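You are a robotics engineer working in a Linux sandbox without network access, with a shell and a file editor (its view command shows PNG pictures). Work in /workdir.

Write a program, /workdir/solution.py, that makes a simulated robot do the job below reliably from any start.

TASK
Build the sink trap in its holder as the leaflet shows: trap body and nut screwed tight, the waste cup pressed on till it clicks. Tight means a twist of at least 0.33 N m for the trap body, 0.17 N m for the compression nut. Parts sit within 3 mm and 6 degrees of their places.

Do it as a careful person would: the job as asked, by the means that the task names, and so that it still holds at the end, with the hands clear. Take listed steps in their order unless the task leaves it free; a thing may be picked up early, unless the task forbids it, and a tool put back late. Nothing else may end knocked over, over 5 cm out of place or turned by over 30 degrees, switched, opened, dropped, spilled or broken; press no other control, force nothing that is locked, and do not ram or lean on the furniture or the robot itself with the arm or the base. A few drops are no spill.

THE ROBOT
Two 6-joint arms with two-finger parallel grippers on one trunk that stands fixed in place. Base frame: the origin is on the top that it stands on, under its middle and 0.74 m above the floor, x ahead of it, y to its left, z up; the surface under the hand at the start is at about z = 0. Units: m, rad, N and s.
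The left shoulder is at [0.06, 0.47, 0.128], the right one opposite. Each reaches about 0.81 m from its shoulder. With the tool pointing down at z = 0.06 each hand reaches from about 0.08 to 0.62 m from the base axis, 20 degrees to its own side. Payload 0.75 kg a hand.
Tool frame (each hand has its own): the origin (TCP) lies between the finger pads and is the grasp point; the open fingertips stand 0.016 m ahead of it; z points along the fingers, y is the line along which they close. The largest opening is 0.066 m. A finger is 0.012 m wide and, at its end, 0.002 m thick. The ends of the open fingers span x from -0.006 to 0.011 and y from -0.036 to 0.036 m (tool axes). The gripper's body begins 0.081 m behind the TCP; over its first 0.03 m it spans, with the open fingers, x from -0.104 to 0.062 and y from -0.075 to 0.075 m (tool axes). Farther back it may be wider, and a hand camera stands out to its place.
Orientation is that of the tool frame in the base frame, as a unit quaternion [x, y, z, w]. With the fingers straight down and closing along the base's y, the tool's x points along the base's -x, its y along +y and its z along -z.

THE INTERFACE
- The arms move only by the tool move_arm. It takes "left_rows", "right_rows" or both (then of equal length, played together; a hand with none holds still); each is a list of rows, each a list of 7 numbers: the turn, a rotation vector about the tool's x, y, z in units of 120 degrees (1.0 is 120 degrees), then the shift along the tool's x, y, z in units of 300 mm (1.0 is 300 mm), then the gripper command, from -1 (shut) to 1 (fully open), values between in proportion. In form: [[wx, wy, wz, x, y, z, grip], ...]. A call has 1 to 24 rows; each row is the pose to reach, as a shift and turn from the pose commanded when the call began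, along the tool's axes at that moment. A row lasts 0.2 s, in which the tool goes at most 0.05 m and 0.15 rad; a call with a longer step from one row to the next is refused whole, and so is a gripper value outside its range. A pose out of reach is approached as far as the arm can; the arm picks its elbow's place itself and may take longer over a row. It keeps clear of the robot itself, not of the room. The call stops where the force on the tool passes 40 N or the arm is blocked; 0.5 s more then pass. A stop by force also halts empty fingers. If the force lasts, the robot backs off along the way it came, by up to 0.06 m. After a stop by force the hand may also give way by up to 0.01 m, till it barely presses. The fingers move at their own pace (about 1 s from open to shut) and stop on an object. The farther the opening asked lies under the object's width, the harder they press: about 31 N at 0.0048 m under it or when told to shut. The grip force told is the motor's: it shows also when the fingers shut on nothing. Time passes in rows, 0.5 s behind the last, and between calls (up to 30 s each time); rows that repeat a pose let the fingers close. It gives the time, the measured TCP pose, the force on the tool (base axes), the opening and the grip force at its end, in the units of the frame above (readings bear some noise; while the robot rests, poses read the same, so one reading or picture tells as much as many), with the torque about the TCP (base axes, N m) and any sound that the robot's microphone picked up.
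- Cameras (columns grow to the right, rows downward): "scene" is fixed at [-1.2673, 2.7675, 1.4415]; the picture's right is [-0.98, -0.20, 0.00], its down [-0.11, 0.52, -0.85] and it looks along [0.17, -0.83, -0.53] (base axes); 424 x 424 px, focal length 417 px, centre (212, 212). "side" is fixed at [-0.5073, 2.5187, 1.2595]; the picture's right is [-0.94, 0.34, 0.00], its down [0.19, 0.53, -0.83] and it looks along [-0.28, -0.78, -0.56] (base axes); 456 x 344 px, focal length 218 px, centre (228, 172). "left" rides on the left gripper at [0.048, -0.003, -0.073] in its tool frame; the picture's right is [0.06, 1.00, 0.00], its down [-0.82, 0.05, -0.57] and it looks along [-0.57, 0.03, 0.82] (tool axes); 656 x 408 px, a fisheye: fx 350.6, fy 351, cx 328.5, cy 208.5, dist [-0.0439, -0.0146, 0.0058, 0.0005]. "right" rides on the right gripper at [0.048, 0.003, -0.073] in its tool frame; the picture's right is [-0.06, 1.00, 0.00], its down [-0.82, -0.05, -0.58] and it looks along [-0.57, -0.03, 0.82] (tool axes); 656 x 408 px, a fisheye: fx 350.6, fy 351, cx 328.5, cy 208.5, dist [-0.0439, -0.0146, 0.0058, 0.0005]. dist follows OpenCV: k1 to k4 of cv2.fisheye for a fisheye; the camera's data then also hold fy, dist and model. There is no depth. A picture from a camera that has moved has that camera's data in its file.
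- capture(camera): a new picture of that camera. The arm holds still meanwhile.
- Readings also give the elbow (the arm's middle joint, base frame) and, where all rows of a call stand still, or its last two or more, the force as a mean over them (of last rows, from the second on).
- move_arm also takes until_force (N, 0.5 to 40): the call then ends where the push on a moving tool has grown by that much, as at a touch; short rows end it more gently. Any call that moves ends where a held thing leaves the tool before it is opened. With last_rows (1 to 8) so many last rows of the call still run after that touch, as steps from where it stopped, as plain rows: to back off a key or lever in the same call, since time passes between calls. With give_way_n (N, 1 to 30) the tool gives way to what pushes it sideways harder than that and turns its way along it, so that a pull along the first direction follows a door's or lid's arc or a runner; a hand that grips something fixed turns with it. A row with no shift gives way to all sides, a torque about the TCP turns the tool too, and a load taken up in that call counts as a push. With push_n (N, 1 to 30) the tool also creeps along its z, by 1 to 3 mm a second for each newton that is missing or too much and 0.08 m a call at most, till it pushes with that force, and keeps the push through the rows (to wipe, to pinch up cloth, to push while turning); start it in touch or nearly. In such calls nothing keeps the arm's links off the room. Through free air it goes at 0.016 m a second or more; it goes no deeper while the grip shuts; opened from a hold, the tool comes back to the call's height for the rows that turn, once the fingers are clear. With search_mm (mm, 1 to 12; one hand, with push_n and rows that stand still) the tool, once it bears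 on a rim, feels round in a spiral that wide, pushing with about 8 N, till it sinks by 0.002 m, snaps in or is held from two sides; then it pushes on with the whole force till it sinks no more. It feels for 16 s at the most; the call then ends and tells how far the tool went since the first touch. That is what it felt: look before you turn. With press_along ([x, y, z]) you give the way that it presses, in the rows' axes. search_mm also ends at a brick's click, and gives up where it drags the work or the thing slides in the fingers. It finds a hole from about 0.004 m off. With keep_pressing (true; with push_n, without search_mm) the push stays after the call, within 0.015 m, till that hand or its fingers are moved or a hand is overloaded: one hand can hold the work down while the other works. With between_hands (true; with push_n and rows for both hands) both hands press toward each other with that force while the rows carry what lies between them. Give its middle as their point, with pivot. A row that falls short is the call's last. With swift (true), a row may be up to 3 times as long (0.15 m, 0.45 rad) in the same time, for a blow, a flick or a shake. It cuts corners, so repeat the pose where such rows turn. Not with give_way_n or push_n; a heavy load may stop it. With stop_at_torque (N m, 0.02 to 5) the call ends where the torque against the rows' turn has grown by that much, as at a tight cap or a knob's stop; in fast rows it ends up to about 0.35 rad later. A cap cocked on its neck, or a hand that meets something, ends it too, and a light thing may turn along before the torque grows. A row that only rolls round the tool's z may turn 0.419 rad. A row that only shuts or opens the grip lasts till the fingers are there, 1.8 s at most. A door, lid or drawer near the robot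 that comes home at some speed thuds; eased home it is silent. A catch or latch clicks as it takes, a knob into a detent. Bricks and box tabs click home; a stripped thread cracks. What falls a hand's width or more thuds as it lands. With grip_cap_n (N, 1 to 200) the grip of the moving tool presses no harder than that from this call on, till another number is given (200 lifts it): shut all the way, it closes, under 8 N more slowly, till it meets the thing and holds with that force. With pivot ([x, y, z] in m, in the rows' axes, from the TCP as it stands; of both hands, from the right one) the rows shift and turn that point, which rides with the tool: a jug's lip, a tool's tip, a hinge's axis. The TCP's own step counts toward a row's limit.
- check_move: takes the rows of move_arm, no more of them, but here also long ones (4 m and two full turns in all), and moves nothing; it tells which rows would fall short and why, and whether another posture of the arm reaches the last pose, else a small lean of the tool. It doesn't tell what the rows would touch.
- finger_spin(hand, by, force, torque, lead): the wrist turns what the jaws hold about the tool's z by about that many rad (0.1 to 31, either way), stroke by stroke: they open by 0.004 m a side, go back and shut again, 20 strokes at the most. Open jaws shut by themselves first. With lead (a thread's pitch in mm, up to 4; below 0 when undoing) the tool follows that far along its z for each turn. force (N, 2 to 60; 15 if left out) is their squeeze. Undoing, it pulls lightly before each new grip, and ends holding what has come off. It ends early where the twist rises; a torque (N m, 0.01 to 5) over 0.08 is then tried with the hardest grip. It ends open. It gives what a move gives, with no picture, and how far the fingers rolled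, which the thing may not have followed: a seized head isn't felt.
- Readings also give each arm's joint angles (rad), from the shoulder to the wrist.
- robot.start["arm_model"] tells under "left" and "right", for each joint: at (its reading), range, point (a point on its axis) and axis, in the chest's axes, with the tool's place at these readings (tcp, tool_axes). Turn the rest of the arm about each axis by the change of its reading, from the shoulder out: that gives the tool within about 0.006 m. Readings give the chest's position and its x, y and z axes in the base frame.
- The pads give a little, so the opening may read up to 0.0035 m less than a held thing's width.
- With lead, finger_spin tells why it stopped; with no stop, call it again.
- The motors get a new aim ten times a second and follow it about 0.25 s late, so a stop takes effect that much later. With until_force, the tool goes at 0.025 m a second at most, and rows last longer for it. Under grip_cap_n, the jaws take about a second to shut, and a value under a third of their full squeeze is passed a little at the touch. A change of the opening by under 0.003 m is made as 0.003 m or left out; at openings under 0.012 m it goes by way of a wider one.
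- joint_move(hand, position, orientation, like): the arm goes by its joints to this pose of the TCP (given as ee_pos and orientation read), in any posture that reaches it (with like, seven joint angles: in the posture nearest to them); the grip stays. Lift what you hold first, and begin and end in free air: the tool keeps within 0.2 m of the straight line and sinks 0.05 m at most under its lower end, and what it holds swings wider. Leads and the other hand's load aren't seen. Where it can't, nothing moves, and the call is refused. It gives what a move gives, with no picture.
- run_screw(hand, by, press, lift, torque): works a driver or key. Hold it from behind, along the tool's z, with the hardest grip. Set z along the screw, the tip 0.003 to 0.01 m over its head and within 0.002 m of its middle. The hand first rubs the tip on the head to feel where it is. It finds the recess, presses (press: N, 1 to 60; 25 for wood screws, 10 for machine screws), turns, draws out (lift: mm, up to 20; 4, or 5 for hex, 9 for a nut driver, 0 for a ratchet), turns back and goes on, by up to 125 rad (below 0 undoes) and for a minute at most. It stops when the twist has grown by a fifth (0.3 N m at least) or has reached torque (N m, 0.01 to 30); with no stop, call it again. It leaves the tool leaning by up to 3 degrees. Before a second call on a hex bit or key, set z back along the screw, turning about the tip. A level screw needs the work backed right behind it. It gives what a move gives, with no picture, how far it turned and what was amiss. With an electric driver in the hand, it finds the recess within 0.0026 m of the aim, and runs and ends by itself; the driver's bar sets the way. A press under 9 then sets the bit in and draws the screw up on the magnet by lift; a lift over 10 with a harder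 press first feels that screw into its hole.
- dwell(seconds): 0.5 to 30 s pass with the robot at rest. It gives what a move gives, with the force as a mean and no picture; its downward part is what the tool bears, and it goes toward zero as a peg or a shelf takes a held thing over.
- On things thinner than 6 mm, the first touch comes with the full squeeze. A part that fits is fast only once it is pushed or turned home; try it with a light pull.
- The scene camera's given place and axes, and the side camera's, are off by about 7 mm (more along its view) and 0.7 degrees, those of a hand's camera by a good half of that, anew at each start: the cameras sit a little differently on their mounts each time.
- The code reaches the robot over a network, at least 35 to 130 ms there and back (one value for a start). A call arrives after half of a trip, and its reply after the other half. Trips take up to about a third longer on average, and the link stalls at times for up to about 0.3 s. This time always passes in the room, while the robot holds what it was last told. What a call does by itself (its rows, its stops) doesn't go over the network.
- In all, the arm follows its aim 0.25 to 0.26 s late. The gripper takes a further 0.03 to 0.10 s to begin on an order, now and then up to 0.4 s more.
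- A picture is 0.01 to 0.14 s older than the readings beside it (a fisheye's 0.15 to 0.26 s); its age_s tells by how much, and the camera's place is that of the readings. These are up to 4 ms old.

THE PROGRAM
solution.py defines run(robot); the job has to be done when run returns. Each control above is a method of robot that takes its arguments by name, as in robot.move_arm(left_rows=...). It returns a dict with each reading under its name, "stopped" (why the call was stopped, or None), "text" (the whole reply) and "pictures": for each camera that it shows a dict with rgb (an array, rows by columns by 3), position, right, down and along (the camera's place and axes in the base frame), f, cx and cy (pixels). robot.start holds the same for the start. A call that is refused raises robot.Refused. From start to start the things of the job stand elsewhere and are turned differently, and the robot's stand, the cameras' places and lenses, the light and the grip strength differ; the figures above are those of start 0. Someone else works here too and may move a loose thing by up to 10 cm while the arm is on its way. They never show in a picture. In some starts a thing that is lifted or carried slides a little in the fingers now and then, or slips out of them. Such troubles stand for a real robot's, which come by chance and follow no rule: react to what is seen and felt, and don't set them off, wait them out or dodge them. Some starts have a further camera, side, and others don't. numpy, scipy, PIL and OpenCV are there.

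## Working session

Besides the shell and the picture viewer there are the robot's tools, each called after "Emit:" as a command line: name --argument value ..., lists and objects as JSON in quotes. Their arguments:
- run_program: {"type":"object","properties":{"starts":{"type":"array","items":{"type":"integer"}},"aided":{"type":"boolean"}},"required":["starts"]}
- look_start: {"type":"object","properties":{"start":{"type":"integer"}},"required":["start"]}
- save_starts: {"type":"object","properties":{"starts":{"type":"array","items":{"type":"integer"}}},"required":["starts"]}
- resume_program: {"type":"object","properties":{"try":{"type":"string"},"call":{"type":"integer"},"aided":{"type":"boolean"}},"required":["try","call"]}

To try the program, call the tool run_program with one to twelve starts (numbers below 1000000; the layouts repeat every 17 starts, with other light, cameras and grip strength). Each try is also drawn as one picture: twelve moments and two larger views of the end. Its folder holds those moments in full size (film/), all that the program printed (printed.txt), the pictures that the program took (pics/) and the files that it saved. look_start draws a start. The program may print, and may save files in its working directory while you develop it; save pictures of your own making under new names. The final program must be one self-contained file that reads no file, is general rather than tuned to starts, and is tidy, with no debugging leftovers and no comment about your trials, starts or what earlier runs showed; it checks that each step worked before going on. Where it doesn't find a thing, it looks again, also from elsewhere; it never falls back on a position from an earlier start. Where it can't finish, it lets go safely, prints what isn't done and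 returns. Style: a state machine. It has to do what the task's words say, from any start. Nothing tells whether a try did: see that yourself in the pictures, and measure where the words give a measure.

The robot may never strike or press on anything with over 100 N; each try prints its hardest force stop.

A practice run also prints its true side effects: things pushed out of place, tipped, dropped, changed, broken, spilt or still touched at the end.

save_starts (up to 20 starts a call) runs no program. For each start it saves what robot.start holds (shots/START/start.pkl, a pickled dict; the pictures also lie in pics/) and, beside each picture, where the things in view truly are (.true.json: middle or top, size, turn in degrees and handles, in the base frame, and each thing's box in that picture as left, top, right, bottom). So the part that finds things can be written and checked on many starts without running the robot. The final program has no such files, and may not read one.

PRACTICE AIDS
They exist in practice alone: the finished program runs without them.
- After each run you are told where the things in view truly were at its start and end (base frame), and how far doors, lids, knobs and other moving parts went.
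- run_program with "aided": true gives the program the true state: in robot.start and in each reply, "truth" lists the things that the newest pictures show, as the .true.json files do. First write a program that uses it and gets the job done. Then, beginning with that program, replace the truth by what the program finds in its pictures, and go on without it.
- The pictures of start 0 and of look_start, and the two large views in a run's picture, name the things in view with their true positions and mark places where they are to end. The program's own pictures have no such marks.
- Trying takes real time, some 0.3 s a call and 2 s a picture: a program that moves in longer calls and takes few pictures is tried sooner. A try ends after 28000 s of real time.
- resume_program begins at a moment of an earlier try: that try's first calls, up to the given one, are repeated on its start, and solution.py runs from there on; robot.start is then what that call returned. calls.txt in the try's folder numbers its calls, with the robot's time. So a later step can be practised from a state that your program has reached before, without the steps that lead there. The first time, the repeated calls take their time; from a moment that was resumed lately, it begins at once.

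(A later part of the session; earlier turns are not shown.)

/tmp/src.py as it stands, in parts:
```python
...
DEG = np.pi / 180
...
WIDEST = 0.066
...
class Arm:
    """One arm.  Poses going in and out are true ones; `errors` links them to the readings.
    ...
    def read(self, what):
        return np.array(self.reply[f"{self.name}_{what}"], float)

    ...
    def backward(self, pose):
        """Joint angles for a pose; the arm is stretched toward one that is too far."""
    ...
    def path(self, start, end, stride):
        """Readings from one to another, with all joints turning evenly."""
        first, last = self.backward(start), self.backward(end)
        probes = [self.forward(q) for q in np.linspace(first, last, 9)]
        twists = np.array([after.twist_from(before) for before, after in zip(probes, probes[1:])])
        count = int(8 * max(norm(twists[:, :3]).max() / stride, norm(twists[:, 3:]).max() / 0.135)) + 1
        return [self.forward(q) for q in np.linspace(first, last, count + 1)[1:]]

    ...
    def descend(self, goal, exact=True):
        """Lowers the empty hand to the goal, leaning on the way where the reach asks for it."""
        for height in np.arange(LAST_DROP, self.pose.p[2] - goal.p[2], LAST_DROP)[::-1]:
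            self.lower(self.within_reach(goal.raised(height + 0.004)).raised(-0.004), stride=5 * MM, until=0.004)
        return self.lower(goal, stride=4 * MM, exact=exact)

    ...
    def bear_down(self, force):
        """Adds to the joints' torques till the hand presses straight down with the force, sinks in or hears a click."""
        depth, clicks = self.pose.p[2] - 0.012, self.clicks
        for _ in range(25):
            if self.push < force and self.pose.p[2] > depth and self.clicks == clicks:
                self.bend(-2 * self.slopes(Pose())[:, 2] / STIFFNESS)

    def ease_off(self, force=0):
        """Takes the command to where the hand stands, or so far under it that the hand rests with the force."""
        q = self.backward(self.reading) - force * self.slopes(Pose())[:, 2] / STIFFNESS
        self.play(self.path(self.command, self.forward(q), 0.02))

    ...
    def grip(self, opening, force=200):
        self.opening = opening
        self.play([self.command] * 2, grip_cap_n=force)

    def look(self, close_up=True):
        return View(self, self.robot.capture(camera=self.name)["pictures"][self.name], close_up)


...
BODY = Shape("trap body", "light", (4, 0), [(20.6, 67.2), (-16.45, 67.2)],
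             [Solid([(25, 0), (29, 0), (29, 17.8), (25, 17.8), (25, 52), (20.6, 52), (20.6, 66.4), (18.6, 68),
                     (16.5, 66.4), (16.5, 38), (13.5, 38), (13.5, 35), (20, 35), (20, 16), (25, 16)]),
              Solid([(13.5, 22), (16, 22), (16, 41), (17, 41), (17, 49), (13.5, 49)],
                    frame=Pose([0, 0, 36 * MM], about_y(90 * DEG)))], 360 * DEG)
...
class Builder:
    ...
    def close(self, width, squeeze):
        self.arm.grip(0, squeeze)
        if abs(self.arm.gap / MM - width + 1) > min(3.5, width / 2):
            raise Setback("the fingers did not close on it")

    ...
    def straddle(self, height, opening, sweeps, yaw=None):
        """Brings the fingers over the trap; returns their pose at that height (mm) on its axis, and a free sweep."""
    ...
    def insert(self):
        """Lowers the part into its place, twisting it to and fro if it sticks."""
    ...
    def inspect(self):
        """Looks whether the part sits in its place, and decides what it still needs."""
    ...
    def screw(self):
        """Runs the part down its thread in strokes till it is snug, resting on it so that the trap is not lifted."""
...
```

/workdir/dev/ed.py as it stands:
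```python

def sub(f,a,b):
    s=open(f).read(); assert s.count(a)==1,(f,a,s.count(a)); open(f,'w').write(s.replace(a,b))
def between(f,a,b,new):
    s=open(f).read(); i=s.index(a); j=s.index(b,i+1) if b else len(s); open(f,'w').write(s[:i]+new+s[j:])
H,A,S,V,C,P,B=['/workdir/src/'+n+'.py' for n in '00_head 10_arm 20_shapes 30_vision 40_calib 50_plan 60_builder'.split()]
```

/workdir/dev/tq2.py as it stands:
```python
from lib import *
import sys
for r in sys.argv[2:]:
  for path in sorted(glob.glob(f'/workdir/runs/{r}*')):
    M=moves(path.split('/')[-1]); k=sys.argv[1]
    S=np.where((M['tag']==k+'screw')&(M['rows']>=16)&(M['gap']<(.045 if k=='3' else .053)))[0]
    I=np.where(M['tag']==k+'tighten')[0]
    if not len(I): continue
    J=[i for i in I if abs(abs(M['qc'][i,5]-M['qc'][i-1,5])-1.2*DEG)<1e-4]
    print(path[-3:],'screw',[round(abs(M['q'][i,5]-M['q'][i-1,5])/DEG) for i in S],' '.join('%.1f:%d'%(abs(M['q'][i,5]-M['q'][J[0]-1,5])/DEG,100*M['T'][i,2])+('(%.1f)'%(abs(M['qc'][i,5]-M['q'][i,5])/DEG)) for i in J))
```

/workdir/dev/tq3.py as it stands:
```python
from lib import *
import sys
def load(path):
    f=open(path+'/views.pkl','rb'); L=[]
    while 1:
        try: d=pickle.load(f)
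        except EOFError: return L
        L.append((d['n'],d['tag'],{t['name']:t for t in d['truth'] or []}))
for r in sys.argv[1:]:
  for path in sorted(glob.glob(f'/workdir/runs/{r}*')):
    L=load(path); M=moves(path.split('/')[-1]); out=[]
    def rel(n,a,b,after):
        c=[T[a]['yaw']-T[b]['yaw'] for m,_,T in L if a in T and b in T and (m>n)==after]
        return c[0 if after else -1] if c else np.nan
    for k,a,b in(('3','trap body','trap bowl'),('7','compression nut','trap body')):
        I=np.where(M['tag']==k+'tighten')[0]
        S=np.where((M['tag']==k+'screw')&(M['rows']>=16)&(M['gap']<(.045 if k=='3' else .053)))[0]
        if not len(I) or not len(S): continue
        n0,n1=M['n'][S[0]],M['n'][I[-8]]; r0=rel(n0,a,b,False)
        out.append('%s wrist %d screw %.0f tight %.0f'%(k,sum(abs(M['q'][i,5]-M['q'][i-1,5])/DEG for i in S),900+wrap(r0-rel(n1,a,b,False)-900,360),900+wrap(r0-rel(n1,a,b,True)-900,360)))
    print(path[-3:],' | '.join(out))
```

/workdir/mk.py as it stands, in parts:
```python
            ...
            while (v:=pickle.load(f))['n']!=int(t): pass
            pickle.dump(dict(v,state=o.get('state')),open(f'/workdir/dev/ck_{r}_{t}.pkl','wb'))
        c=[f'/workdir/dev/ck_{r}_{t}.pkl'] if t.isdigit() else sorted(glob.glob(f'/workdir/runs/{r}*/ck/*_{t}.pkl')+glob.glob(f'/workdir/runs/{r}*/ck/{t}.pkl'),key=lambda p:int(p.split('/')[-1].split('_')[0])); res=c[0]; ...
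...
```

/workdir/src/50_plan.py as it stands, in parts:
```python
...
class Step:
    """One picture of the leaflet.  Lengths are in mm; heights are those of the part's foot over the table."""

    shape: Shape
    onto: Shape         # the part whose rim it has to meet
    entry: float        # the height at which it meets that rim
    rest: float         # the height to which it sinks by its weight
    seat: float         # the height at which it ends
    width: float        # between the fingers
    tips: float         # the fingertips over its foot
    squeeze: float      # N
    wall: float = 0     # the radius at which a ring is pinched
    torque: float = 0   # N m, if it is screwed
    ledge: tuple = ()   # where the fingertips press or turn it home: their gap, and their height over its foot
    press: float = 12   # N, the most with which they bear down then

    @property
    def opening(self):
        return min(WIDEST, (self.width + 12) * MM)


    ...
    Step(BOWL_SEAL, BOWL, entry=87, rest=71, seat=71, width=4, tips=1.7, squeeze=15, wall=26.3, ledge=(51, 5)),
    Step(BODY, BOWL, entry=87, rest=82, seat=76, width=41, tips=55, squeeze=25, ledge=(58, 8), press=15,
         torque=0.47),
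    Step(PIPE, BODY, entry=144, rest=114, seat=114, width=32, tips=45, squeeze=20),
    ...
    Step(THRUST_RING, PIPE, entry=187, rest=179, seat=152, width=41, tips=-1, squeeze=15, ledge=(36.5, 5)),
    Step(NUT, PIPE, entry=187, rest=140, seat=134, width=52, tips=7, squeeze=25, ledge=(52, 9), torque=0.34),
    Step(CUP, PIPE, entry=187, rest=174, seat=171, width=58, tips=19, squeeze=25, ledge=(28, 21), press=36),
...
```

Emit:
resume_program --try "046_start152" --call 209 --aided true

```text
start 152: the program ran to its end; ended at 1133 s after 768 calls; force stops 0; side effects: none; picture: runs/052_start152/film.png
truly, at the start (base frame, m): trap holder middle [0.277, -0.029, 0.02], turned 152.0 degrees; trap bowl middle [0.424, 0.288, 0.035], turned -91.0 degrees; sediment catcher middle [0.421, 0.168, 0.034], turned -91.0 degrees; bowl seal middle [0.336, 0.17, 0.015], turned -91.0 degrees; inlet pipe middle [0.384, -0.253, 0.041], turned -97.0 degrees; pipe seal middle [0.299, -0.242, 0.016], turned -97.0 degrees; thrust ring middle [0.22, -0.232, 0.015], turned -97.0 degrees; strainer basket middle [0.293, -0.352, 0.02], turned -97.0 degrees; trap body middle [0.289, 0.38, 0.034], turned -81.0 degrees; compression nut middle [0.216, -0.343, 0.018], turned -97.0 degrees; waste cup middle [0.37, -0.362, 0.024], turned -97.0 degrees; black parts tray middle [0.296, -0.307, 0.008], turned -97.0 degrees; grey parts tray middle [0.347, 0.23, 0.008], turned -91.0 degrees; sink trap leaflet middle [0.604, -0.017, 0.133], turned -87.0 degrees; yellow t-shirt middle [0.398, -0.626, 0.036], its own corners (two of the hem, then the upper outer ends) [[0.362, -0.57, 0.006], [0.377, -0.609, 0.006], [0.348, -0.704, 0.009], [0.491, -0.588, 0.005]],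 the middle of its top edge [0.443, -0.705, 0.013], 25% lying open; washing basket middle [0.41, -0.618, 0.038], turned 180.0 degrees
truly, at the end (base frame, m): trap holder middle [0.277, -0.029, 0.02], turned 151.0 degrees; trap bowl middle [0.277, -0.029, 0.056], turned -91.0 degrees; bowl seal middle [0.336, 0.17, 0.015], turned -91.0 degrees; inlet pipe middle [0.277, -0.029, 0.15], turned -110.0 degrees; pipe seal middle [0.299, -0.242, 0.016], turned -97.0 degrees; thrust ring middle [0.22, -0.232, 0.015], turned -97.0 degrees; strainer basket middle [0.293, -0.352, 0.02], turned -97.0 degrees; trap body middle [0.284, -0.022, 0.11], turned 50.0 degrees; compression nut middle [0.277, -0.029, 0.147], turned -179.0 degrees; waste cup middle [0.37, -0.362, 0.024], turned -97.0 degrees; grey parts tray middle [0.347, 0.23, 0.008], turned -91.0 degrees; black parts tray middle [0.296, -0.307, 0.008], turned -97.0 degrees; sink trap leaflet middle [0.604, -0.017, 0.133], turned -87.0 degrees
END 8locate 977
```

```bash
cd /workdir; ./e.sh 052; cd dev; python tq2.py 3 052 | sed 's/([0-9.]*)//g';python tq2.py 7 052 | sed 's/([0-9.]*)//g'; python tq3.py 052
```

```text
##### 052_start152 8loca977 <3tigh359> trap body, tighten: it is not tight yet <7tigh782> compression nut, tighten: it is not tight yet
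152 screw [143, 143, 143, 144, 144, 143, 3] 0.9:10 1.9:9 3.4:10 4.3:5 5.9:8 6.7:8 7.9:9 9.3:11 10.2:12 11.5:10 12.5:15 13.5:19 14.4:15 15.7:20 16.7:19 17.8:26 19.0:28 19.7:28 20.9:31 22.1:33 22.9:37 24.2:33 25.4:38 26.3:40 27.6:40 28.9:45 29.8:46 30.8:46 31.7:47 32.9:48 34.2:52 35.4:54 36.3:48 37.5:51 38.4:56 38.6:72 35.1:8 36.2:12 37.2:11 38.0:25 38.1:39 38.2:55 38.4:74
152 screw [143, 143, 143, 143, 143, 121] 0.9:4 1.9:5 3.2:6 4.3:3 5.7:6 6.6:6 8.0:3 9.0:4 10.4:3 11.4:7 12.5:6 13.9:5 15.1:6 16.2:8 17.5:8 18.9:5 19.8:6 21.1:7 22.3:7 23.6:3 24.7:7 26.0:5 27.1:9 28.4:6 29.5:5 30.8:6 31.9:6 32.9:7 34.5:8 35.4:2 36.8:5 38.0:4 39.1:7 40.6:7 41.4:7 42.7:3 0.3:10 1.2:21 2.0:22 3.2:23 4.1:25 5.1:27 6.3:28 7.4:30 8.8:34 9.7:32 10.9:34 12.2:34 13.0:33 14.2:40 15.3:35 16.6:41 17.4:45 17.6:63
152 3 wrist 863 screw 901 tight 900 | 7 wrist 835 screw 886 tight 900
```

```bash
cd /workdir && cat > dev/x4.py <<'E'
def rel(B,rb):
    B.arm.look(); T={t['name']:t for t in rb.truth}
    return ' '.join('%s %d'%(n[-4:],T[n]['yaw']) for n in('trap bowl','bowl seal','trap body') if n in T)
def curve(B,rb,sign,n,limit):
    arm=B.arm; q0=arm.backward(arm.reading)[5]; out=[]
    for i in range(n):
        arm.roll(sign*2*DEG); t=arm.read('wrist_torque')[2]; out.append('%.0f:%d'%(abs(arm.backward(arm.reading)[5]-q0)/DEG,100*t))
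        if abs(t)>limit: break
    _print(*out,rel(B,rb))
def experiment(B,rb):
    roll=Arm.roll; n=[0]
    def roll2(a,angle,pace=20*DEG,**o):
        r=roll(a,angle,pace,**o)
        if 'stop_at_torque' in o:
            n[0]+=1
            if n[0]==6: return 'stop'
        return r
    Arm.roll=roll2
    _print(rel(B,rb)); B.screw(); B.inspect(); _print(rel(B,rb))
    pose,sweep=B.straddle(84,WIDEST,(70,),B.places[BODY].yaw); arm=B.arm
    arm.descend(pose); B.close(58,200); arm.bear_down(10)
    curve(B,rb,1,34,.66); curve(B,rb,-1,25,.9); curve(B,rb,1,30,.66)
    arm.ease_off(); arm.grip(WIDEST)
E
./mk.py from=046_start152:320_3screw exp=dev/x4.py
```

```text
resume /workdir/runs/046_start152/ck/320_3screw.pkl
```

Emit:
resume_program --try "046_start152" --call 320 --aided true

```text
start 152: the program ran to its end; ended at 618 s after 188 calls; force stops 0; side effects: none; picture: runs/053_start152/film.png
truly, at the start (base frame, m): trap holder middle [0.277, -0.029, 0.02], turned 152.0 degrees; trap bowl middle [0.424, 0.288, 0.035], turned -91.0 degrees; sediment catcher middle [0.421, 0.168, 0.034], turned -91.0 degrees; bowl seal middle [0.336, 0.17, 0.015], turned -91.0 degrees; inlet pipe middle [0.384, -0.253, 0.041], turned -97.0 degrees; pipe seal middle [0.299, -0.242, 0.016], turned -97.0 degrees; thrust ring middle [0.22, -0.232, 0.015], turned -97.0 degrees; strainer basket middle [0.293, -0.352, 0.02], turned -97.0 degrees; trap body middle [0.289, 0.38, 0.034], turned -81.0 degrees; compression nut middle [0.216, -0.343, 0.018], turned -97.0 degrees; waste cup middle [0.37, -0.362, 0.024], turned -97.0 degrees; black parts tray middle [0.296, -0.307, 0.008], turned -97.0 degrees; grey parts tray middle [0.347, 0.23, 0.008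], turned -91.0 degrees; sink trap leaflet middle [0.604, -0.017, 0.133], turned -87.0 degrees; yellow t-shirt middle [0.398, -0.626, 0.036], its own corners (two of the hem, then the upper outer ends) [[0.362, -0.57, 0.006], [0.377, -0.609, 0.006], [0.348, -0.704, 0.009], [0.491, -0.588, 0.005]], the middle of its top edge [0.443, -0.705, 0.013], 25% lying open; washing basket middle [0.41, -0.618, 0.038], turned 180.0 degrees
truly, at the end (base frame, m): trap holder middle [0.277, -0.029, 0.02], turned 151.0 degrees; trap bowl middle [0.277, -0.029, 0.056], turned -92.0 degrees; bowl seal middle [0.278, -0.029, 0.073], turned -147.0 degrees; inlet pipe middle [0.384, -0.253, 0.041], turned -97.0 degrees; pipe seal middle [0.299, -0.242, 0.016], turned -97.0 degrees; thrust ring middle [0.22, -0.232, 0.015], turned -97.0 degrees; strainer basket middle [0.293, -0.352, 0.02], turned -97.0 degrees; trap body middle [0.285, -0.023, 0.11], turned 40.0 degrees; waste cup middle [0.37, -0.362, 0.024], turned -97.0 degrees; grey parts tray middle [0.347, 0.23, 0.008], turned -91.0 degrees; black parts tray middle [0.296, -0.307, 0.008], turned -97.0 degrees; sink trap leaflet middle [0.604, -0.017, 0.133], turned -87.0 degrees
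bowl -89 seal -144 body -127
bowl -91 seal -146 body 97
2:5 4:2 6:8 8:8 10:7 12:3 14:4 16:5 18:6 20:5 22:5 24:4 26:4 28:6 30:8 32:6 34:8 36:9 38:6 39:9 42:6 44:6 45:12 47:15 49:20 50:28 52:34 53:44 55:54 56:68 bowl -92 seal -147 body 41
0:40 0:10 1:-10 2:-13 4:-11 6:-20 7:-47 8:-45 12:-26 14:-13 17:-13 19:-9 21:-12 23:-10 25:-8 27:-8 29:-9 31:-7 33:-6 35:-6 37:-2 39:-7 41:-8 43:-5 45:-4 bowl -85 seal -140 body 86
1:9 3:6 4:7 6:10 9:5 10:7 12:6 14:9 17:7 19:5 21:8 22:2 24:3 26:6 29:7 30:8 32:10 34:16 36:16 38:22 39:26 41:37 42:41 43:53 45:66 46:76 bowl -92 seal -148 body 40
END 3inspect 508
```

```bash
cd /workdir/dev && cat > /tmp/e.py <<'E'
import sys; sys.path.insert(0,'/workdir/dev')
from ed import *
sub(P,'''ledge=(58, 8), press=15,
         torque=0.47),''','''ledge=(58, 8), torque=0.57),''')
sub(P,'torque=0.34','torque=0.45')
sub(P,'press: float = 12 ','press: float = 11 ')
E
python /tmp/e.py; cd ..; ./mk.py
```

```text
(no output)
```

Emit:
run_program --starts '[151,153,161,168,157,158,159,160]' --aided true

```text
start 151: the program ran to its end; ended at 1515 s after 1369 calls; force stops 0; side effects: none; picture: runs/054_start151/film.png
truly, at the start (base frame, m): trap holder middle [0.384, 0.018, 0.02], turned 17.0 degrees; trap bowl middle [0.418, 0.346, 0.035], turned -87.0 degrees; sediment catcher middle [0.424, 0.226, 0.034], turned -87.0 degrees; bowl seal middle [0.339, 0.222, 0.015], turned -87.0 degrees; inlet pipe middle [0.435, -0.2, 0.041], turned -90.0 degrees; pipe seal middle [0.35, -0.2, 0.016], turned -90.0 degrees; thrust ring middle [0.27, -0.2, 0.015], turned -90.0 degrees; strainer basket middle [0.357, -0.31, 0.02], turned -90.0 degrees; trap body middle [0.329, 0.348, 0.038], turned -125.0 degrees; compression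 nut middle [0.181, -0.355, 0.014], turned 67.0 degrees; waste cup middle [0.435, -0.31, 0.024], turned -90.0 degrees; grey parts tray middle [0.346, 0.282, 0.008], turned -87.0 degrees; black parts tray middle [0.355, -0.265, 0.008], turned -90.0 degrees; sink trap leaflet middle [0.65, -0.034, 0.133], turned -95.0 degrees
truly, at the end (base frame, m): trap holder middle [0.409, 0.066, 0.02], turned 19.0 degrees; trap bowl middle [0.409, 0.066, 0.056], turned -163.0 degrees; bowl seal middle [0.408, 0.066, 0.073], turned -137.0 degrees; inlet pipe middle [0.409, 0.065, 0.15], turned -65.0 degrees; strainer basket middle [0.409, 0.065, 0.208], turned 1.0 degrees; trap body middle [0.418, 0.069, 0.11], turned 17.0 degrees; compression nut middle [0.409, 0.066, 0.147], turned -11.0 degrees; waste cup middle [0.409, 0.065, 0.191], turned -12.0 degrees; grey parts tray middle [0.346, 0.282, 0.008], turned -87.0 degrees; black parts tray middle [0.355, -0.265, 0.008], turned -90.0 degrees; yellow t-shirt middle [0.448, -0.575, 0.036], its own corners (two of the hem, then the upper outer ends) [[0.413, -0.519, 0.006], [0.427, -0.559, 0.006], [0.398, -0.654, 0.009], [0.541, -0.538, 0.005]], the middle of its top edge [0.494, -0.655, 0.013], 25% lying open; washing basket middle [0.46, -0.568, 0.038], turned -180.0 degrees
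END 10finish 1369

start 153: the program ran to its end; ended at 1304 s after 1123 calls; force stops 0; side effects: none; picture: runs/054_start153/film.png
truly, at the start (base frame, m): trap holder middle [0.346, 0.06, 0.02], turned 132.0 degrees; trap bowl middle [0.364, 0.399, 0.035], turned -82.0 degrees; sediment catcher middle [0.382, 0.281, 0.034], turned -82.0 degrees; bowl seal middle [0.298, 0.268, 0.015], turned -82.0 degrees; inlet pipe middle [0.385, -0.15, 0.041], turned -90.0 degrees; pipe seal middle [0.3, -0.15, 0.016], turned -90.0 degrees; thrust ring middle [0.22, -0.15, 0.015], turned -90.0 degrees; strainer basket middle [0.307, -0.26, 0.02], turned -90.0 degrees; trap body middle [0.249, 0.405, 0.038], turned 146.0 degrees; compression nut middle [0.23, -0.26, 0.018], turned -90.0 degrees; waste cup middle [0.385, -0.26, 0.024], turned -90.0 degrees; black parts tray middle [0.305, -0.215, 0.008], turned -90.0 degrees; grey parts tray middle [0.299, 0.329, 0.008], turned -82.0 degrees; sink trap leaflet middle [0.598, 0.106, 0.133], turned -94.0 degrees
truly, at the end (base frame, m): trap holder middle [0.346, 0.06, 0.02], turned 131.0 degrees; trap bowl middle [0.346, 0.06, 0.056], turned -171.0 degrees; bowl seal middle [0.345, 0.06, 0.073], turned -135.0 degrees; inlet pipe middle [0.345, 0.06, 0.15], turned -77.0 degrees; strainer basket middle [0.345, 0.059, 0.208], turned -24.0 degrees; trap body middle [0.347, 0.05, 0.11], turned -83.0 degrees; compression nut middle [0.346, 0.06, 0.147], turned 144.0 degrees; waste cup middle [0.345, 0.06, 0.191], turned -31.0 degrees; grey parts tray middle [0.299, 0.329, 0.008], turned -82.0 degrees; yellow t-shirt middle [0.398, -0.526, 0.036], its own corners (two of the hem, then the upper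 outer ends) [[0.362, -0.47, 0.006], [0.377, -0.509, 0.006], [0.348, -0.604, 0.009], [0.491, -0.488, 0.005]], the middle of its top edge [0.443, -0.605, 0.013], 25% lying open; black parts tray middle [0.305, -0.215, 0.008], turned -90.0 degrees; washing basket middle [0.41, -0.518, 0.038], turned 180.0 degrees; sink trap leaflet middle [0.598, 0.106, 0.133], turned -94.0 degrees
truly, parts that move: mailer front wall turns from 90 (shut) to 0 (open) degrees: 0 at the start, 0 to 0 on the way, 0 at the end
END 10finish 1123

start 161: the program ran to its end; ended at 1428 s after 1196 calls; force stops 0; side effects: none; picture: runs/054_start161/film.png
truly, at the start (base frame, m): trap holder middle [0.354, -0.003, 0.02], turned -171.0 degrees; trap bowl middle [0.411, 0.312, 0.035], turned -93.0 degrees; sediment catcher middle [0.405, 0.192, 0.034], turned -93.0 degrees; bowl seal middle [0.32, 0.197, 0.015], turned -93.0 degrees; inlet pipe middle [0.377, -0.213, 0.041], turned -96.0 degrees; pipe seal middle [0.292, -0.203, 0.016], turned -96.0 degrees; thrust ring middle [0.213, -0.194, 0.015], turned -96.0 degrees; strainer basket middle [0.287, -0.313, 0.02], turned -96.0 degrees; trap body middle [0.279, 0.442, 0.034], turned 172.0 degrees; compression nut middle [0.21, -0.305, 0.018], turned -96.0 degrees; waste cup middle [0.364, -0.322, 0.024], turned -96.0 degrees; grey parts tray middle [0.333, 0.256, 0.008], turned -93.0 degrees; black parts tray middle [0.29, -0.268, 0.008], turned -96.0 degrees; sink trap leaflet middle [0.592, 0.021, 0.133], turned -89.0 degrees
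truly, at the end (base frame, m): trap holder middle [0.354, -0.003, 0.02], turned -171.0 degrees; trap bowl middle [0.354, -0.003, 0.056], turned -54.0 degrees; bowl seal middle [0.355, -0.002, 0.073], turned -140.0 degrees; inlet pipe middle [0.355, -0.003, 0.15], turned -61.0 degrees; strainer basket middle [0.354, -0.003, 0.208], turned -16.0 degrees; trap body middle [0.357, -0.012, 0.11], turned -73.0 degrees; compression nut middle [0.354, -0.003, 0.147], turned 166.0 degrees; waste cup middle [0.355, -0.003, 0.191], turned -4.0 degrees; black parts tray middle [0.29, -0.268, 0.008], turned -96.0 degrees; grey parts tray middle [0.333, 0.256, 0.008], turned -93.0 degrees; yellow t-shirt middle [0.398, -0.575, 0.036], its own corners (two of the hem, then the upper outer ends) [[0.363, -0.519, 0.006], [0.377, -0.559, 0.006], [0.348, -0.654, 0.009], [0.491, -0.538, 0.005]], the middle of its top edge [0.444, -0.655, 0.013], 25% lying open; washing basket middle [0.41, -0.568, 0.038], turned -180.0 degrees
END 10finish 1196

start 168: the program ran to its end; ended at 1437 s after 1226 calls; force stops 0; side effects: none; picture: runs/054_start168/film.png
truly, at the start (base frame, m): trap holder middle [0.384, 0.018, 0.02], turned 17.0 degrees; trap bowl middle [0.418, 0.346, 0.035], turned -87.0 degrees; sediment catcher middle [0.424, 0.226, 0.034], turned -87.0 degrees; bowl seal middle [0.339, 0.222, 0.015], turned -87.0 degrees; inlet pipe middle [0.435, -0.2, 0.041], turned -90.0 degrees; pipe seal middle [0.35, -0.2, 0.016], turned -90.0 degrees; thrust ring middle [0.27, -0.2, 0.015], turned -90.0 degrees; strainer basket middle [0.357, -0.31, 0.02], turned -90.0 degrees; trap body middle [0.329, 0.348, 0.038], turned -125.0 degrees; compression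 nut middle [0.181, -0.355, 0.014], turned 67.0 degrees; waste cup middle [0.435, -0.31, 0.024], turned -90.0 degrees; black parts tray middle [0.355, -0.265, 0.008], turned -90.0 degrees; grey parts tray middle [0.346, 0.282, 0.008], turned -87.0 degrees; sink trap leaflet middle [0.65, -0.034, 0.133], turned -95.0 degrees; yellow t-shirt middle [0.448, -0.575, 0.036], its own corners (two of the hem, then the upper outer ends) [[0.413, -0.519, 0.006], [0.427, -0.559, 0.006], [0.398, -0.654, 0.009], [0.541, -0.538, 0.005]], the middle of its top edge [0.494, -0.655, 0.013], 25% lying open; washing basket middle [0.46, -0.568, 0.038], turned -180.0 degrees
truly, at the end (base frame, m): trap holder middle [0.384, 0.018, 0.02], turned 17.0 degrees; trap bowl middle [0.384, 0.018, 0.056], turned -166.0 degrees; bowl seal middle [0.384, 0.018, 0.073], turned -133.0 degrees; inlet pipe middle [0.384, 0.018, 0.15], turned -73.0 degrees; strainer basket middle [0.384, 0.017, 0.208], turned 0.0 degrees; trap body middle [0.394, 0.02, 0.11], turned 11.0 degrees; compression nut middle [0.384, 0.018, 0.147], turned -46.0 degrees; waste cup middle [0.384, 0.018, 0.191], turned -12.0 degrees; grey parts tray middle [0.346, 0.282, 0.008], turned -87.0 degrees; black parts tray middle [0.355, -0.265, 0.008], turned -90.0 degrees; yellow t-shirt middle [0.448, -0.575, 0.036], its own corners (two of the hem, then the upper outer ends) [[0.413, -0.519, 0.006], [0.427, -0.559, 0.006], [0.398, -0.654, 0.009], [0.541, -0.538, 0.005]], the middle of its top edge [0.494, -0.655, 0.013], 25% lying open; washing basket middle [0.46, -0.568, 0.038], turned -180.0 degrees; label feeder middle [0.306, -0.34, -0.245], turned -90.0 degrees
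truly, parts that move: mailer front wall turns from 90 (shut) to 0 (open) degrees: 0 at the start, 0 to 0 on the way, 0 at the end; mailer right outer wall turns from 90 (shut) to 0 (open) degrees: -0 at the start, -0 to -0 on the way, -0 at the end; mailer left outer wall turns from 90 (shut) to 0 (open) degrees: -0 at the start, -0 to -0 on the way, -0 at the end
END 10finish 1226

start 157: the program ran to its end; ended at 1454 s after 1284 calls; force stops 0; side effects: none; picture: runs/054_start157/film.png
truly, at the start (base frame, m): trap holder middle [0.263, 0.003, 0.02], turned -36.0 degrees; trap bowl middle [0.397, 0.334, 0.035], turned -85.0 degrees; sediment catcher middle [0.407, 0.215, 0.034], turned -85.0 degrees; bowl seal middle [0.322, 0.207, 0.015], turned -85.0 degrees; inlet pipe middle [0.395, -0.205, 0.041], turned -87.0 degrees; pipe seal middle [0.31, -0.209, 0.016], turned -87.0 degrees; thrust ring middle [0.231, -0.213, 0.015], turned -87.0 degrees; strainer basket middle [0.323, -0.318, 0.02], turned -87.0 degrees; trap body middle [0.29, 0.444, 0.034], turned -29.0 degrees; compression nut middle [0.123, -0.327, 0.014], turned -67.0 degrees; waste cup middle [0.401, -0.315, 0.024], turned -87.0 degrees; black parts tray middle [0.319, -0.274, 0.008], turned -87.0 degrees; grey parts tray middle [0.327, 0.268, 0.008], turned -85.0 degrees; sink trap leaflet middle [0.582, -0.002, 0.133], turned -90.0 degrees; yellow t-shirt middle [0.398, -0.576, 0.036], its own corners (two of the hem, then the upper outer ends) [[0.362, -0.52, 0.006], [0.377, -0.559, 0.006], [0.348, -0.654, 0.009], [0.491, -0.538, 0.005]], the middle of its top edge [0.443, -0.655, 0.013], 25% lying open; washing basket middle [0.41, -0.568, 0.038],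 turned 180.0 degrees
truly, at the end (base frame, m): trap holder middle [0.263, 0.003, 0.02], turned -36.0 degrees; trap bowl middle [0.263, 0.003, 0.056], turned -99.0 degrees; inlet pipe middle [0.263, 0.003, 0.15], turned -89.0 degrees; trap body middle [0.265, 0.012, 0.11], turned 77.0 degrees; compression nut middle [0.263, 0.003, 0.147], turned 126.0 degrees; waste cup middle [0.263, 0.003, 0.191], turned -104.0 degrees; black parts tray middle [0.318, -0.274, 0.008], turned -87.0 degrees; grey parts tray middle [0.327, 0.268, 0.008], turned -85.0 degrees; yellow t-shirt middle [0.398, -0.576, 0.036], its own corners (two of the hem, then the upper outer ends) [[0.362, -0.52, 0.006], [0.377, -0.559, 0.006], [0.348, -0.654, 0.009], [0.491, -0.538, 0.005]], the middle of its top edge [0.443, -0.655, 0.013], 25% lying open; washing basket middle [0.41, -0.568, 0.038], turned 180.0 degrees
END 10finish 1284

start 158: the program ran to its end; ended at 1192 s after 1043 calls; force stops 0; side effects: none; picture: runs/054_start158/film.png
truly, at the start (base frame, m): trap holder middle [0.339, 0.054, 0.02], turned 135.0 degrees; trap bowl middle [0.376, 0.389, 0.035], turned -87.0 degrees; sediment catcher middle [0.383, 0.269, 0.034], turned -87.0 degrees; bowl seal middle [0.298, 0.264, 0.015], turned -87.0 degrees; inlet pipe middle [0.388, -0.149, 0.041], turned -87.0 degrees; pipe seal middle [0.303, -0.154, 0.016], turned -87.0 degrees; thrust ring middle [0.223, -0.159, 0.015], turned -87.0 degrees; strainer basket middle [0.317, -0.264, 0.02], turned -87.0 degrees; trap body middle [0.268, 0.367, 0.038], turned -149.0 degrees; compression nut middle [0.158, -0.254, 0.014], turned -154.0 degrees; waste cup middle [0.395, -0.259, 0.024], turned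 -87.0 degrees; black parts tray middle [0.312, -0.219, 0.008], turned -87.0 degrees; grey parts tray middle [0.304, 0.325, 0.008], turned -87.0 degrees; sink trap leaflet middle [0.584, 0.141, 0.133], turned -86.0 degrees
truly, at the end (base frame, m): trap holder middle [0.339, 0.054, 0.02], turned 135.0 degrees; trap bowl middle [0.339, 0.054, 0.056], turned -168.0 degrees; bowl seal middle [0.34, 0.054, 0.073], turned -135.0 degrees; inlet pipe middle [0.339, 0.055, 0.15], turned -70.0 degrees; strainer basket middle [0.339, 0.054, 0.208], turned -20.0 degrees; trap body middle [0.349, 0.052, 0.11], turned -12.0 degrees; compression nut middle [0.339, 0.054, 0.147], turned 81.0 degrees; waste cup middle [0.339, 0.055, 0.191], turned -26.0 degrees; grey parts tray middle [0.304, 0.325, 0.008], turned -87.0 degrees; yellow t-shirt middle [0.398, -0.525, 0.036], its own corners (two of the hem, then the upper outer ends) [[0.363, -0.469, 0.006], [0.377, -0.509, 0.006], [0.348, -0.604, 0.009], [0.491, -0.488, 0.005]], the middle of its top edge [0.444, -0.605, 0.013], 25% lying open; black parts tray middle [0.312, -0.219, 0.008], turned -87.0 degrees; washing basket middle [0.41, -0.518, 0.038], turned -180.0 degrees; sink trap leaflet middle [0.584, 0.141, 0.133], turned -86.0 degrees
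END 10finish 1043

start 159: the program ran to its end; ended at 1478 s after 1287 calls; force stops 0; side effects: none; picture: runs/054_start159/film.png
truly, at the start (base frame, m): trap holder middle [0.259, 0.074, 0.02], turned -24.0 degrees; trap bowl middle [0.37, 0.404, 0.035], turned -89.0 degrees; sediment catcher middle [0.371, 0.284, 0.034], turned -89.0 degrees; bowl seal middle [0.286, 0.283, 0.015], turned -89.0 degrees; inlet pipe middle [0.391, -0.147, 0.041], turned -84.0 degrees; pipe seal middle [0.306, -0.156, 0.016], turned -84.0 degrees; thrust ring middle [0.226, -0.164, 0.015], turned -84.0 degrees; strainer basket middle [0.324, -0.265, 0.02], turned -84.0 degrees; trap body middle [0.22, 0.411, 0.038], turned 18.0 degrees; compression nut middle [0.101, -0.311, 0.014], turned 93.0 degrees; waste cup middle [0.402, -0.257, 0.024], turned -84.0 degrees; black parts tray middle [0.318, -0.22, 0.008], turned -84.0 degrees; grey parts tray middle [0.296, 0.343, 0.008], turned -89.0 degrees; sink trap leaflet middle [0.597, 0.119, 0.133], turned -95.0 degrees
truly, at the end (base frame, m): trap holder middle [0.259, 0.074, 0.02], turned -24.0 degrees; trap bowl middle [0.259, 0.074, 0.056], turned 93.0 degrees; inlet pipe middle [0.259, 0.073, 0.15], turned -63.0 degrees; trap body middle [0.251, 0.079, 0.11], turned 146.0 degrees; compression nut middle [0.259, 0.073, 0.147], turned -99.0 degrees; waste cup middle [0.259, 0.073, 0.191], turned -15.0 degrees; grey parts tray middle [0.296, 0.343, 0.008], turned -89.0 degrees; yellow t-shirt middle [0.398, -0.525, 0.036], its own corners (two of the hem, then the upper outer ends) [[0.363, -0.469, 0.006], [0.377, -0.509, 0.006], [0.348, -0.604, 0.009], [0.491, -0.488, 0.005]], the middle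 of its top edge [0.444, -0.605, 0.013], 25% lying open; black parts tray middle [0.318, -0.22, 0.008], turned -84.0 degrees; washing basket middle [0.41, -0.518, 0.038], turned -180.0 degrees; sink trap leaflet middle [0.597, 0.119, 0.133], turned -95.0 degrees
END 10finish 1287

start 160: the program ran to its end; ended at 1406 s after 1232 calls; force stops 0; side effects: none; picture: runs/054_start160/film.png
truly, at the start (base frame, m): trap holder middle [0.294, 0.005, 0.02], turned 165.0 degrees; trap bowl middle [0.36, 0.309, 0.035], turned -93.0 degrees; sediment catcher middle [0.353, 0.189, 0.034], turned -93.0 degrees; bowl seal middle [0.268, 0.194, 0.015], turned -93.0 degrees; inlet pipe middle [0.336, -0.21, 0.041], turned -96.0 degrees; pipe seal middle [0.251, -0.201, 0.016], turned -96.0 degrees; thrust ring middle [0.171, -0.193, 0.015], turned -96.0 degrees; strainer basket middle [0.247, -0.311, 0.02], turned -96.0 degrees; trap body middle [0.231, 0.3, 0.038], turned -7.0 degrees; compression nut middle [0.17, -0.304, 0.018], turned -96.0 degrees; waste cup middle [0.325, -0.319, 0.024], turned -96.0 degrees; grey parts tray middle [0.281, 0.253, 0.008], turned -93.0 degrees; black parts tray middle [0.25, -0.266, 0.008], turned -96.0 degrees; sink trap leaflet middle [0.552, 0.009, 0.133], turned -89.0 degrees; yellow t-shirt middle [0.348, -0.576, 0.036], its own corners (two of the hem, then the upper outer ends) [[0.312, -0.52, 0.006], [0.327, -0.559, 0.006], [0.298, -0.654, 0.009], [0.441, -0.538, 0.005]], the middle of its top edge [0.393, -0.655, 0.013], 25% lying open; washing basket middle [0.36, -0.568, 0.038], turned 180.0 degrees
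truly, at the end (base frame, m): trap holder middle [0.207, 0.027, 0.02], turned 164.0 degrees; trap bowl middle [0.207, 0.027, 0.056], turned 42.0 degrees; bowl seal middle [0.207, 0.027, 0.073], turned -161.0 degrees; inlet pipe middle [0.207, 0.027, 0.15], turned -111.0 degrees; strainer basket middle [0.208, 0.026, 0.208], turned -3.0 degrees; trap body middle [0.2, 0.034, 0.11], turned 136.0 degrees; compression nut middle [0.207, 0.027, 0.147], turned -171.0 degrees; waste cup middle [0.207, 0.027, 0.191], turned 10.0 degrees; black parts tray middle [0.25, -0.266, 0.008], turned -96.0 degrees; grey parts tray middle [0.281, 0.253, 0.008], turned -93.0 degrees; yellow t-shirt middle [0.348, -0.576, 0.036], its own corners (two of the hem, then the upper outer ends) [[0.312, -0.52, 0.006], [0.327, -0.559, 0.006], [0.298, -0.654, 0.009], [0.441, -0.538, 0.005]], the middle of its top edge [0.393, -0.655, 0.013], 25% lying open; washing basket middle [0.36, -0.568, 0.038], turned 180.0 degrees
END 10finish 1232
```

```bash
cd /workdir; ./e.sh 054 600; cd dev; python tq3.py 054
```

```text
##### 054_start151 10fini1368 <0loca46> axis .07 239 [7.1 -9.7 5.7] 3 <0alig85> putdown [248.6 22.6 -0] <0find103> trap .62 [24.7 47 -.7] 2.4331511474172136 <2insp333> hung .74 15 <2insp407> hung .54 5 <3inse440> miss [.5 2.3 -.9] 0 <5insp724> hung .73 23 <5insp793> hung .67 17 <7pick911> #912 check_move: right hand would fall short: row 1 (row 1: the arm would meet the robot's body; short by .041 m and 1.536 rad; an <7regr932> putdown [441.9 -194.9 4.1] <7scre1016> stroke [3.3 4.1 -.7] -70 3.3 .05 .0507 stroke [5.2 2.4 -2.6] -70 6.6 .07 .05 stroke [4.8 1.9 -.9] -70 2.9 .05 .0515 stroke [5 3 -1.5] -70 1.0 .08 .0509 <8insp1
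##### 054_start153 10fini1122 <0inse84> twist 5 .5 <2insp255> hung .76 15 <2insp317> hung .72 12 <2insp351> hung .78 1 <3scre412> stroke [5.5 1.8 -2.5] -75 6.5 .06 .0394
##### 054_start157 10fini1283 <0pick55> pick left lean 0 .09 158 [6.8 -7.6 6.1] trap bowl, pick: it is no longer there <0loca60> locate .1 378 [-1.2 -3.4 7.2 0 -0 -3.3] 32 <0sear64> search (np.float64(.61), array([339.59, 311.71,   3.6 ])) <2insp286> hung .68 15 <2insp359> hung .59 13 <2insp396> hung .76 1 <3scre457> stroke [4.5 .9 -2.1] -71 5.4 .12 .0392 <5insp728> hung .72 17 <7regr869> putdown [391.4 -202.5 4.1]
##### 054_start158 10fini1042 <2insp251> hung .83 1 <7scre702> stroke [-4.2 -.6 2] -71 2.3 .08 .05
##### 054_start159 10fini1286 <0pick53> pick left lean 0 .07 157 [-9.2 9.5 6.2] trap bowl, pick: it is no longer there <0loca58> locate .08 385 [7.6 2.2 -5 0 0 56.6] 142 <0sear62> search (np.float64(.63), array([317.01, 341.47,   3.45])) <1insp212> inspect .4 76 [-0 -.7 -.1] -49 <2insp277> hung .47 8 <5insp636> hung .75 23 <5insp703> hung .7 16 <7regr850> putdown [385.7 -150.2 4]
##### 054_start160 10fini1231 <0loca46> axis .38 244 [-.1 -1.1 -1] 0 <0alig82> putdown [363.6 307.9 3.5] <0find99> trap .76 [-87.2 22.4 -.6] -.2759817122581168 <0inse139> twist 5 .5 <2insp315> hung .81 11 <2insp346> hung .78 1 <3alig376> putdown [224.7 300.8 3.5] <3find395> trap .4 [-.7 .2 .2] .10447562709584259
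##### 054_start161 10fini1195 <1loca117> locate .03 169 [8.5 2.1 8.7 -0 -0 -0] 0 <1sear121> search (np.float64(.67), array([400.88, 256.88,   5.19])) <2insp261> hung .78 16 <2insp328> hung .77 2 <3scre385> #473 stopped in row 1 (left hand): the held thing left the tool trap body, screw: the fingers did not close on it <9insp1191> inspect .46 264 [.1 -.3 0] 83
##### 054_start168 10fini1225 <1insp179> inspect .35 78 [.3 -.7 -.2] -36 <2insp267> hung .68 16 <2insp318> hung .74 0 <3scre376> trap body, screw: the fingers did not close on it <7pick785> pick right lean 15 .05 149 [7.6 6.6 6.6] compression nut, pick: it is no longer there <7loca790> locate .05 320 [6.5 7.5 8.5 -0 -0 0] 0 <7sear794> search (np.float64(.65), array([ 169.94, -281.94,    .05])) <7scre880> stroke [.5 1.4 -7.5] -70 .5 .05 .0515 <8insp1159> axis .45 391 [.7 -.4 -1.4] 0 inspect .45 391 [-0 -0 -1.1] 77 <9insp1221> inspect .48 287 [.4 -.6 .2] 87
151 3 wrist 912 screw 905 tight 908 | 7 wrist 890 screw 887 tight 900
153 3 wrist 895 screw 886 tight 908 | 7 wrist 885 screw 886 tight 901
157 3 wrist 908 screw 903 tight 907 | 7 wrist 886 screw 886 tight 900
158 3 wrist 906 screw 904 tight 908 | 7 wrist 886 screw 885 tight 899
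159 3 wrist 909 screw 904 tight 907 | 7 wrist 886 screw 883 tight 900
160 3 wrist 900 screw 892 tight 908 | 7 wrist 886 screw 886 tight 900
161 3 wrist 1033 screw 901 tight 909 | 7 wrist 882 screw 883 tight 901
168 3 wrist 914 screw 905 tight 908 | 7 wrist 885 screw 882 tight 900
```

```bash
cd /workdir; ls; wc -l src/*; cat mk.py; ls runs | tail -5
```

```text
c.sh
dev
e.sh
mk.py
pics
runs
s.sh
shots
solution.py
src
start0
t.sh
tr.py
  117 src/00_head.py
  282 src/10_arm.py
  146 src/20_shapes.py
  263 src/30_vision.py
  107 src/40_calib.py
  167 src/50_plan.py
  532 src/60_builder.py
 1614 total
#!/usr/bin/env python3
# usage: mk.py [from=RUN:tag] [stop=tag] [exp=file] [loud=1] | final
import sys,glob,re
o=dict(a.split('=') if '=' in a else (a,1) for a in sys.argv[1:])
src=''.join(open(f).read() for f in sorted(glob.glob('/workdir/src/*.py')))
if 'final' not in o:
    res=None
    if 'from' in o:
        r,t=o['from'].split(':')
        if t.isdigit():
            import pickle
            d=glob.glob(f'/workdir/runs/{r}*/')[0]; f=open(d+'views.pkl','rb')
            while (v:=pickle.load(f))['n']!=int(t): pass
            pickle.dump(dict(v,state=o.get('state')),open(f'/workdir/dev/ck_{r}_{t}.pkl','wb'))
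        c=[f'/workdir/dev/ck_{r}_{t}.pkl'] if t.isdigit() else sorted(glob.glob(f'/workdir/runs/{r}*/ck/*_{t}.pkl')+glob.glob(f'/workdir/runs/{r}*/ck/{t}.pkl'),key=lambda p:int(p.split('/')[-1].split('_')[0])); res=c[0]; print('resume',res)
    B=src[src.index('class Builder'):]
    states=sorted(set(n for n in re.findall(r'"(\w+)"',B) if f'    def {n}(self):' in B))
    src+=f"\nRESUME={res!r}; STOP={o.get('stop')!r}; STATES={states}; QUIET={'loud' not in o}\n"+open('/workdir/dev/hooks.py').read()
    if 'exp' in o: src+=open(o['exp']).read()
else:
    src=''.join(l for l in src.splitlines(True) if not l.strip().startswith('tr('))
compile(src,'s','exec'); open('/workdir/solution.py','w').write(src)
054_start158
054_start159
054_start160
054_start161
054_start168
```

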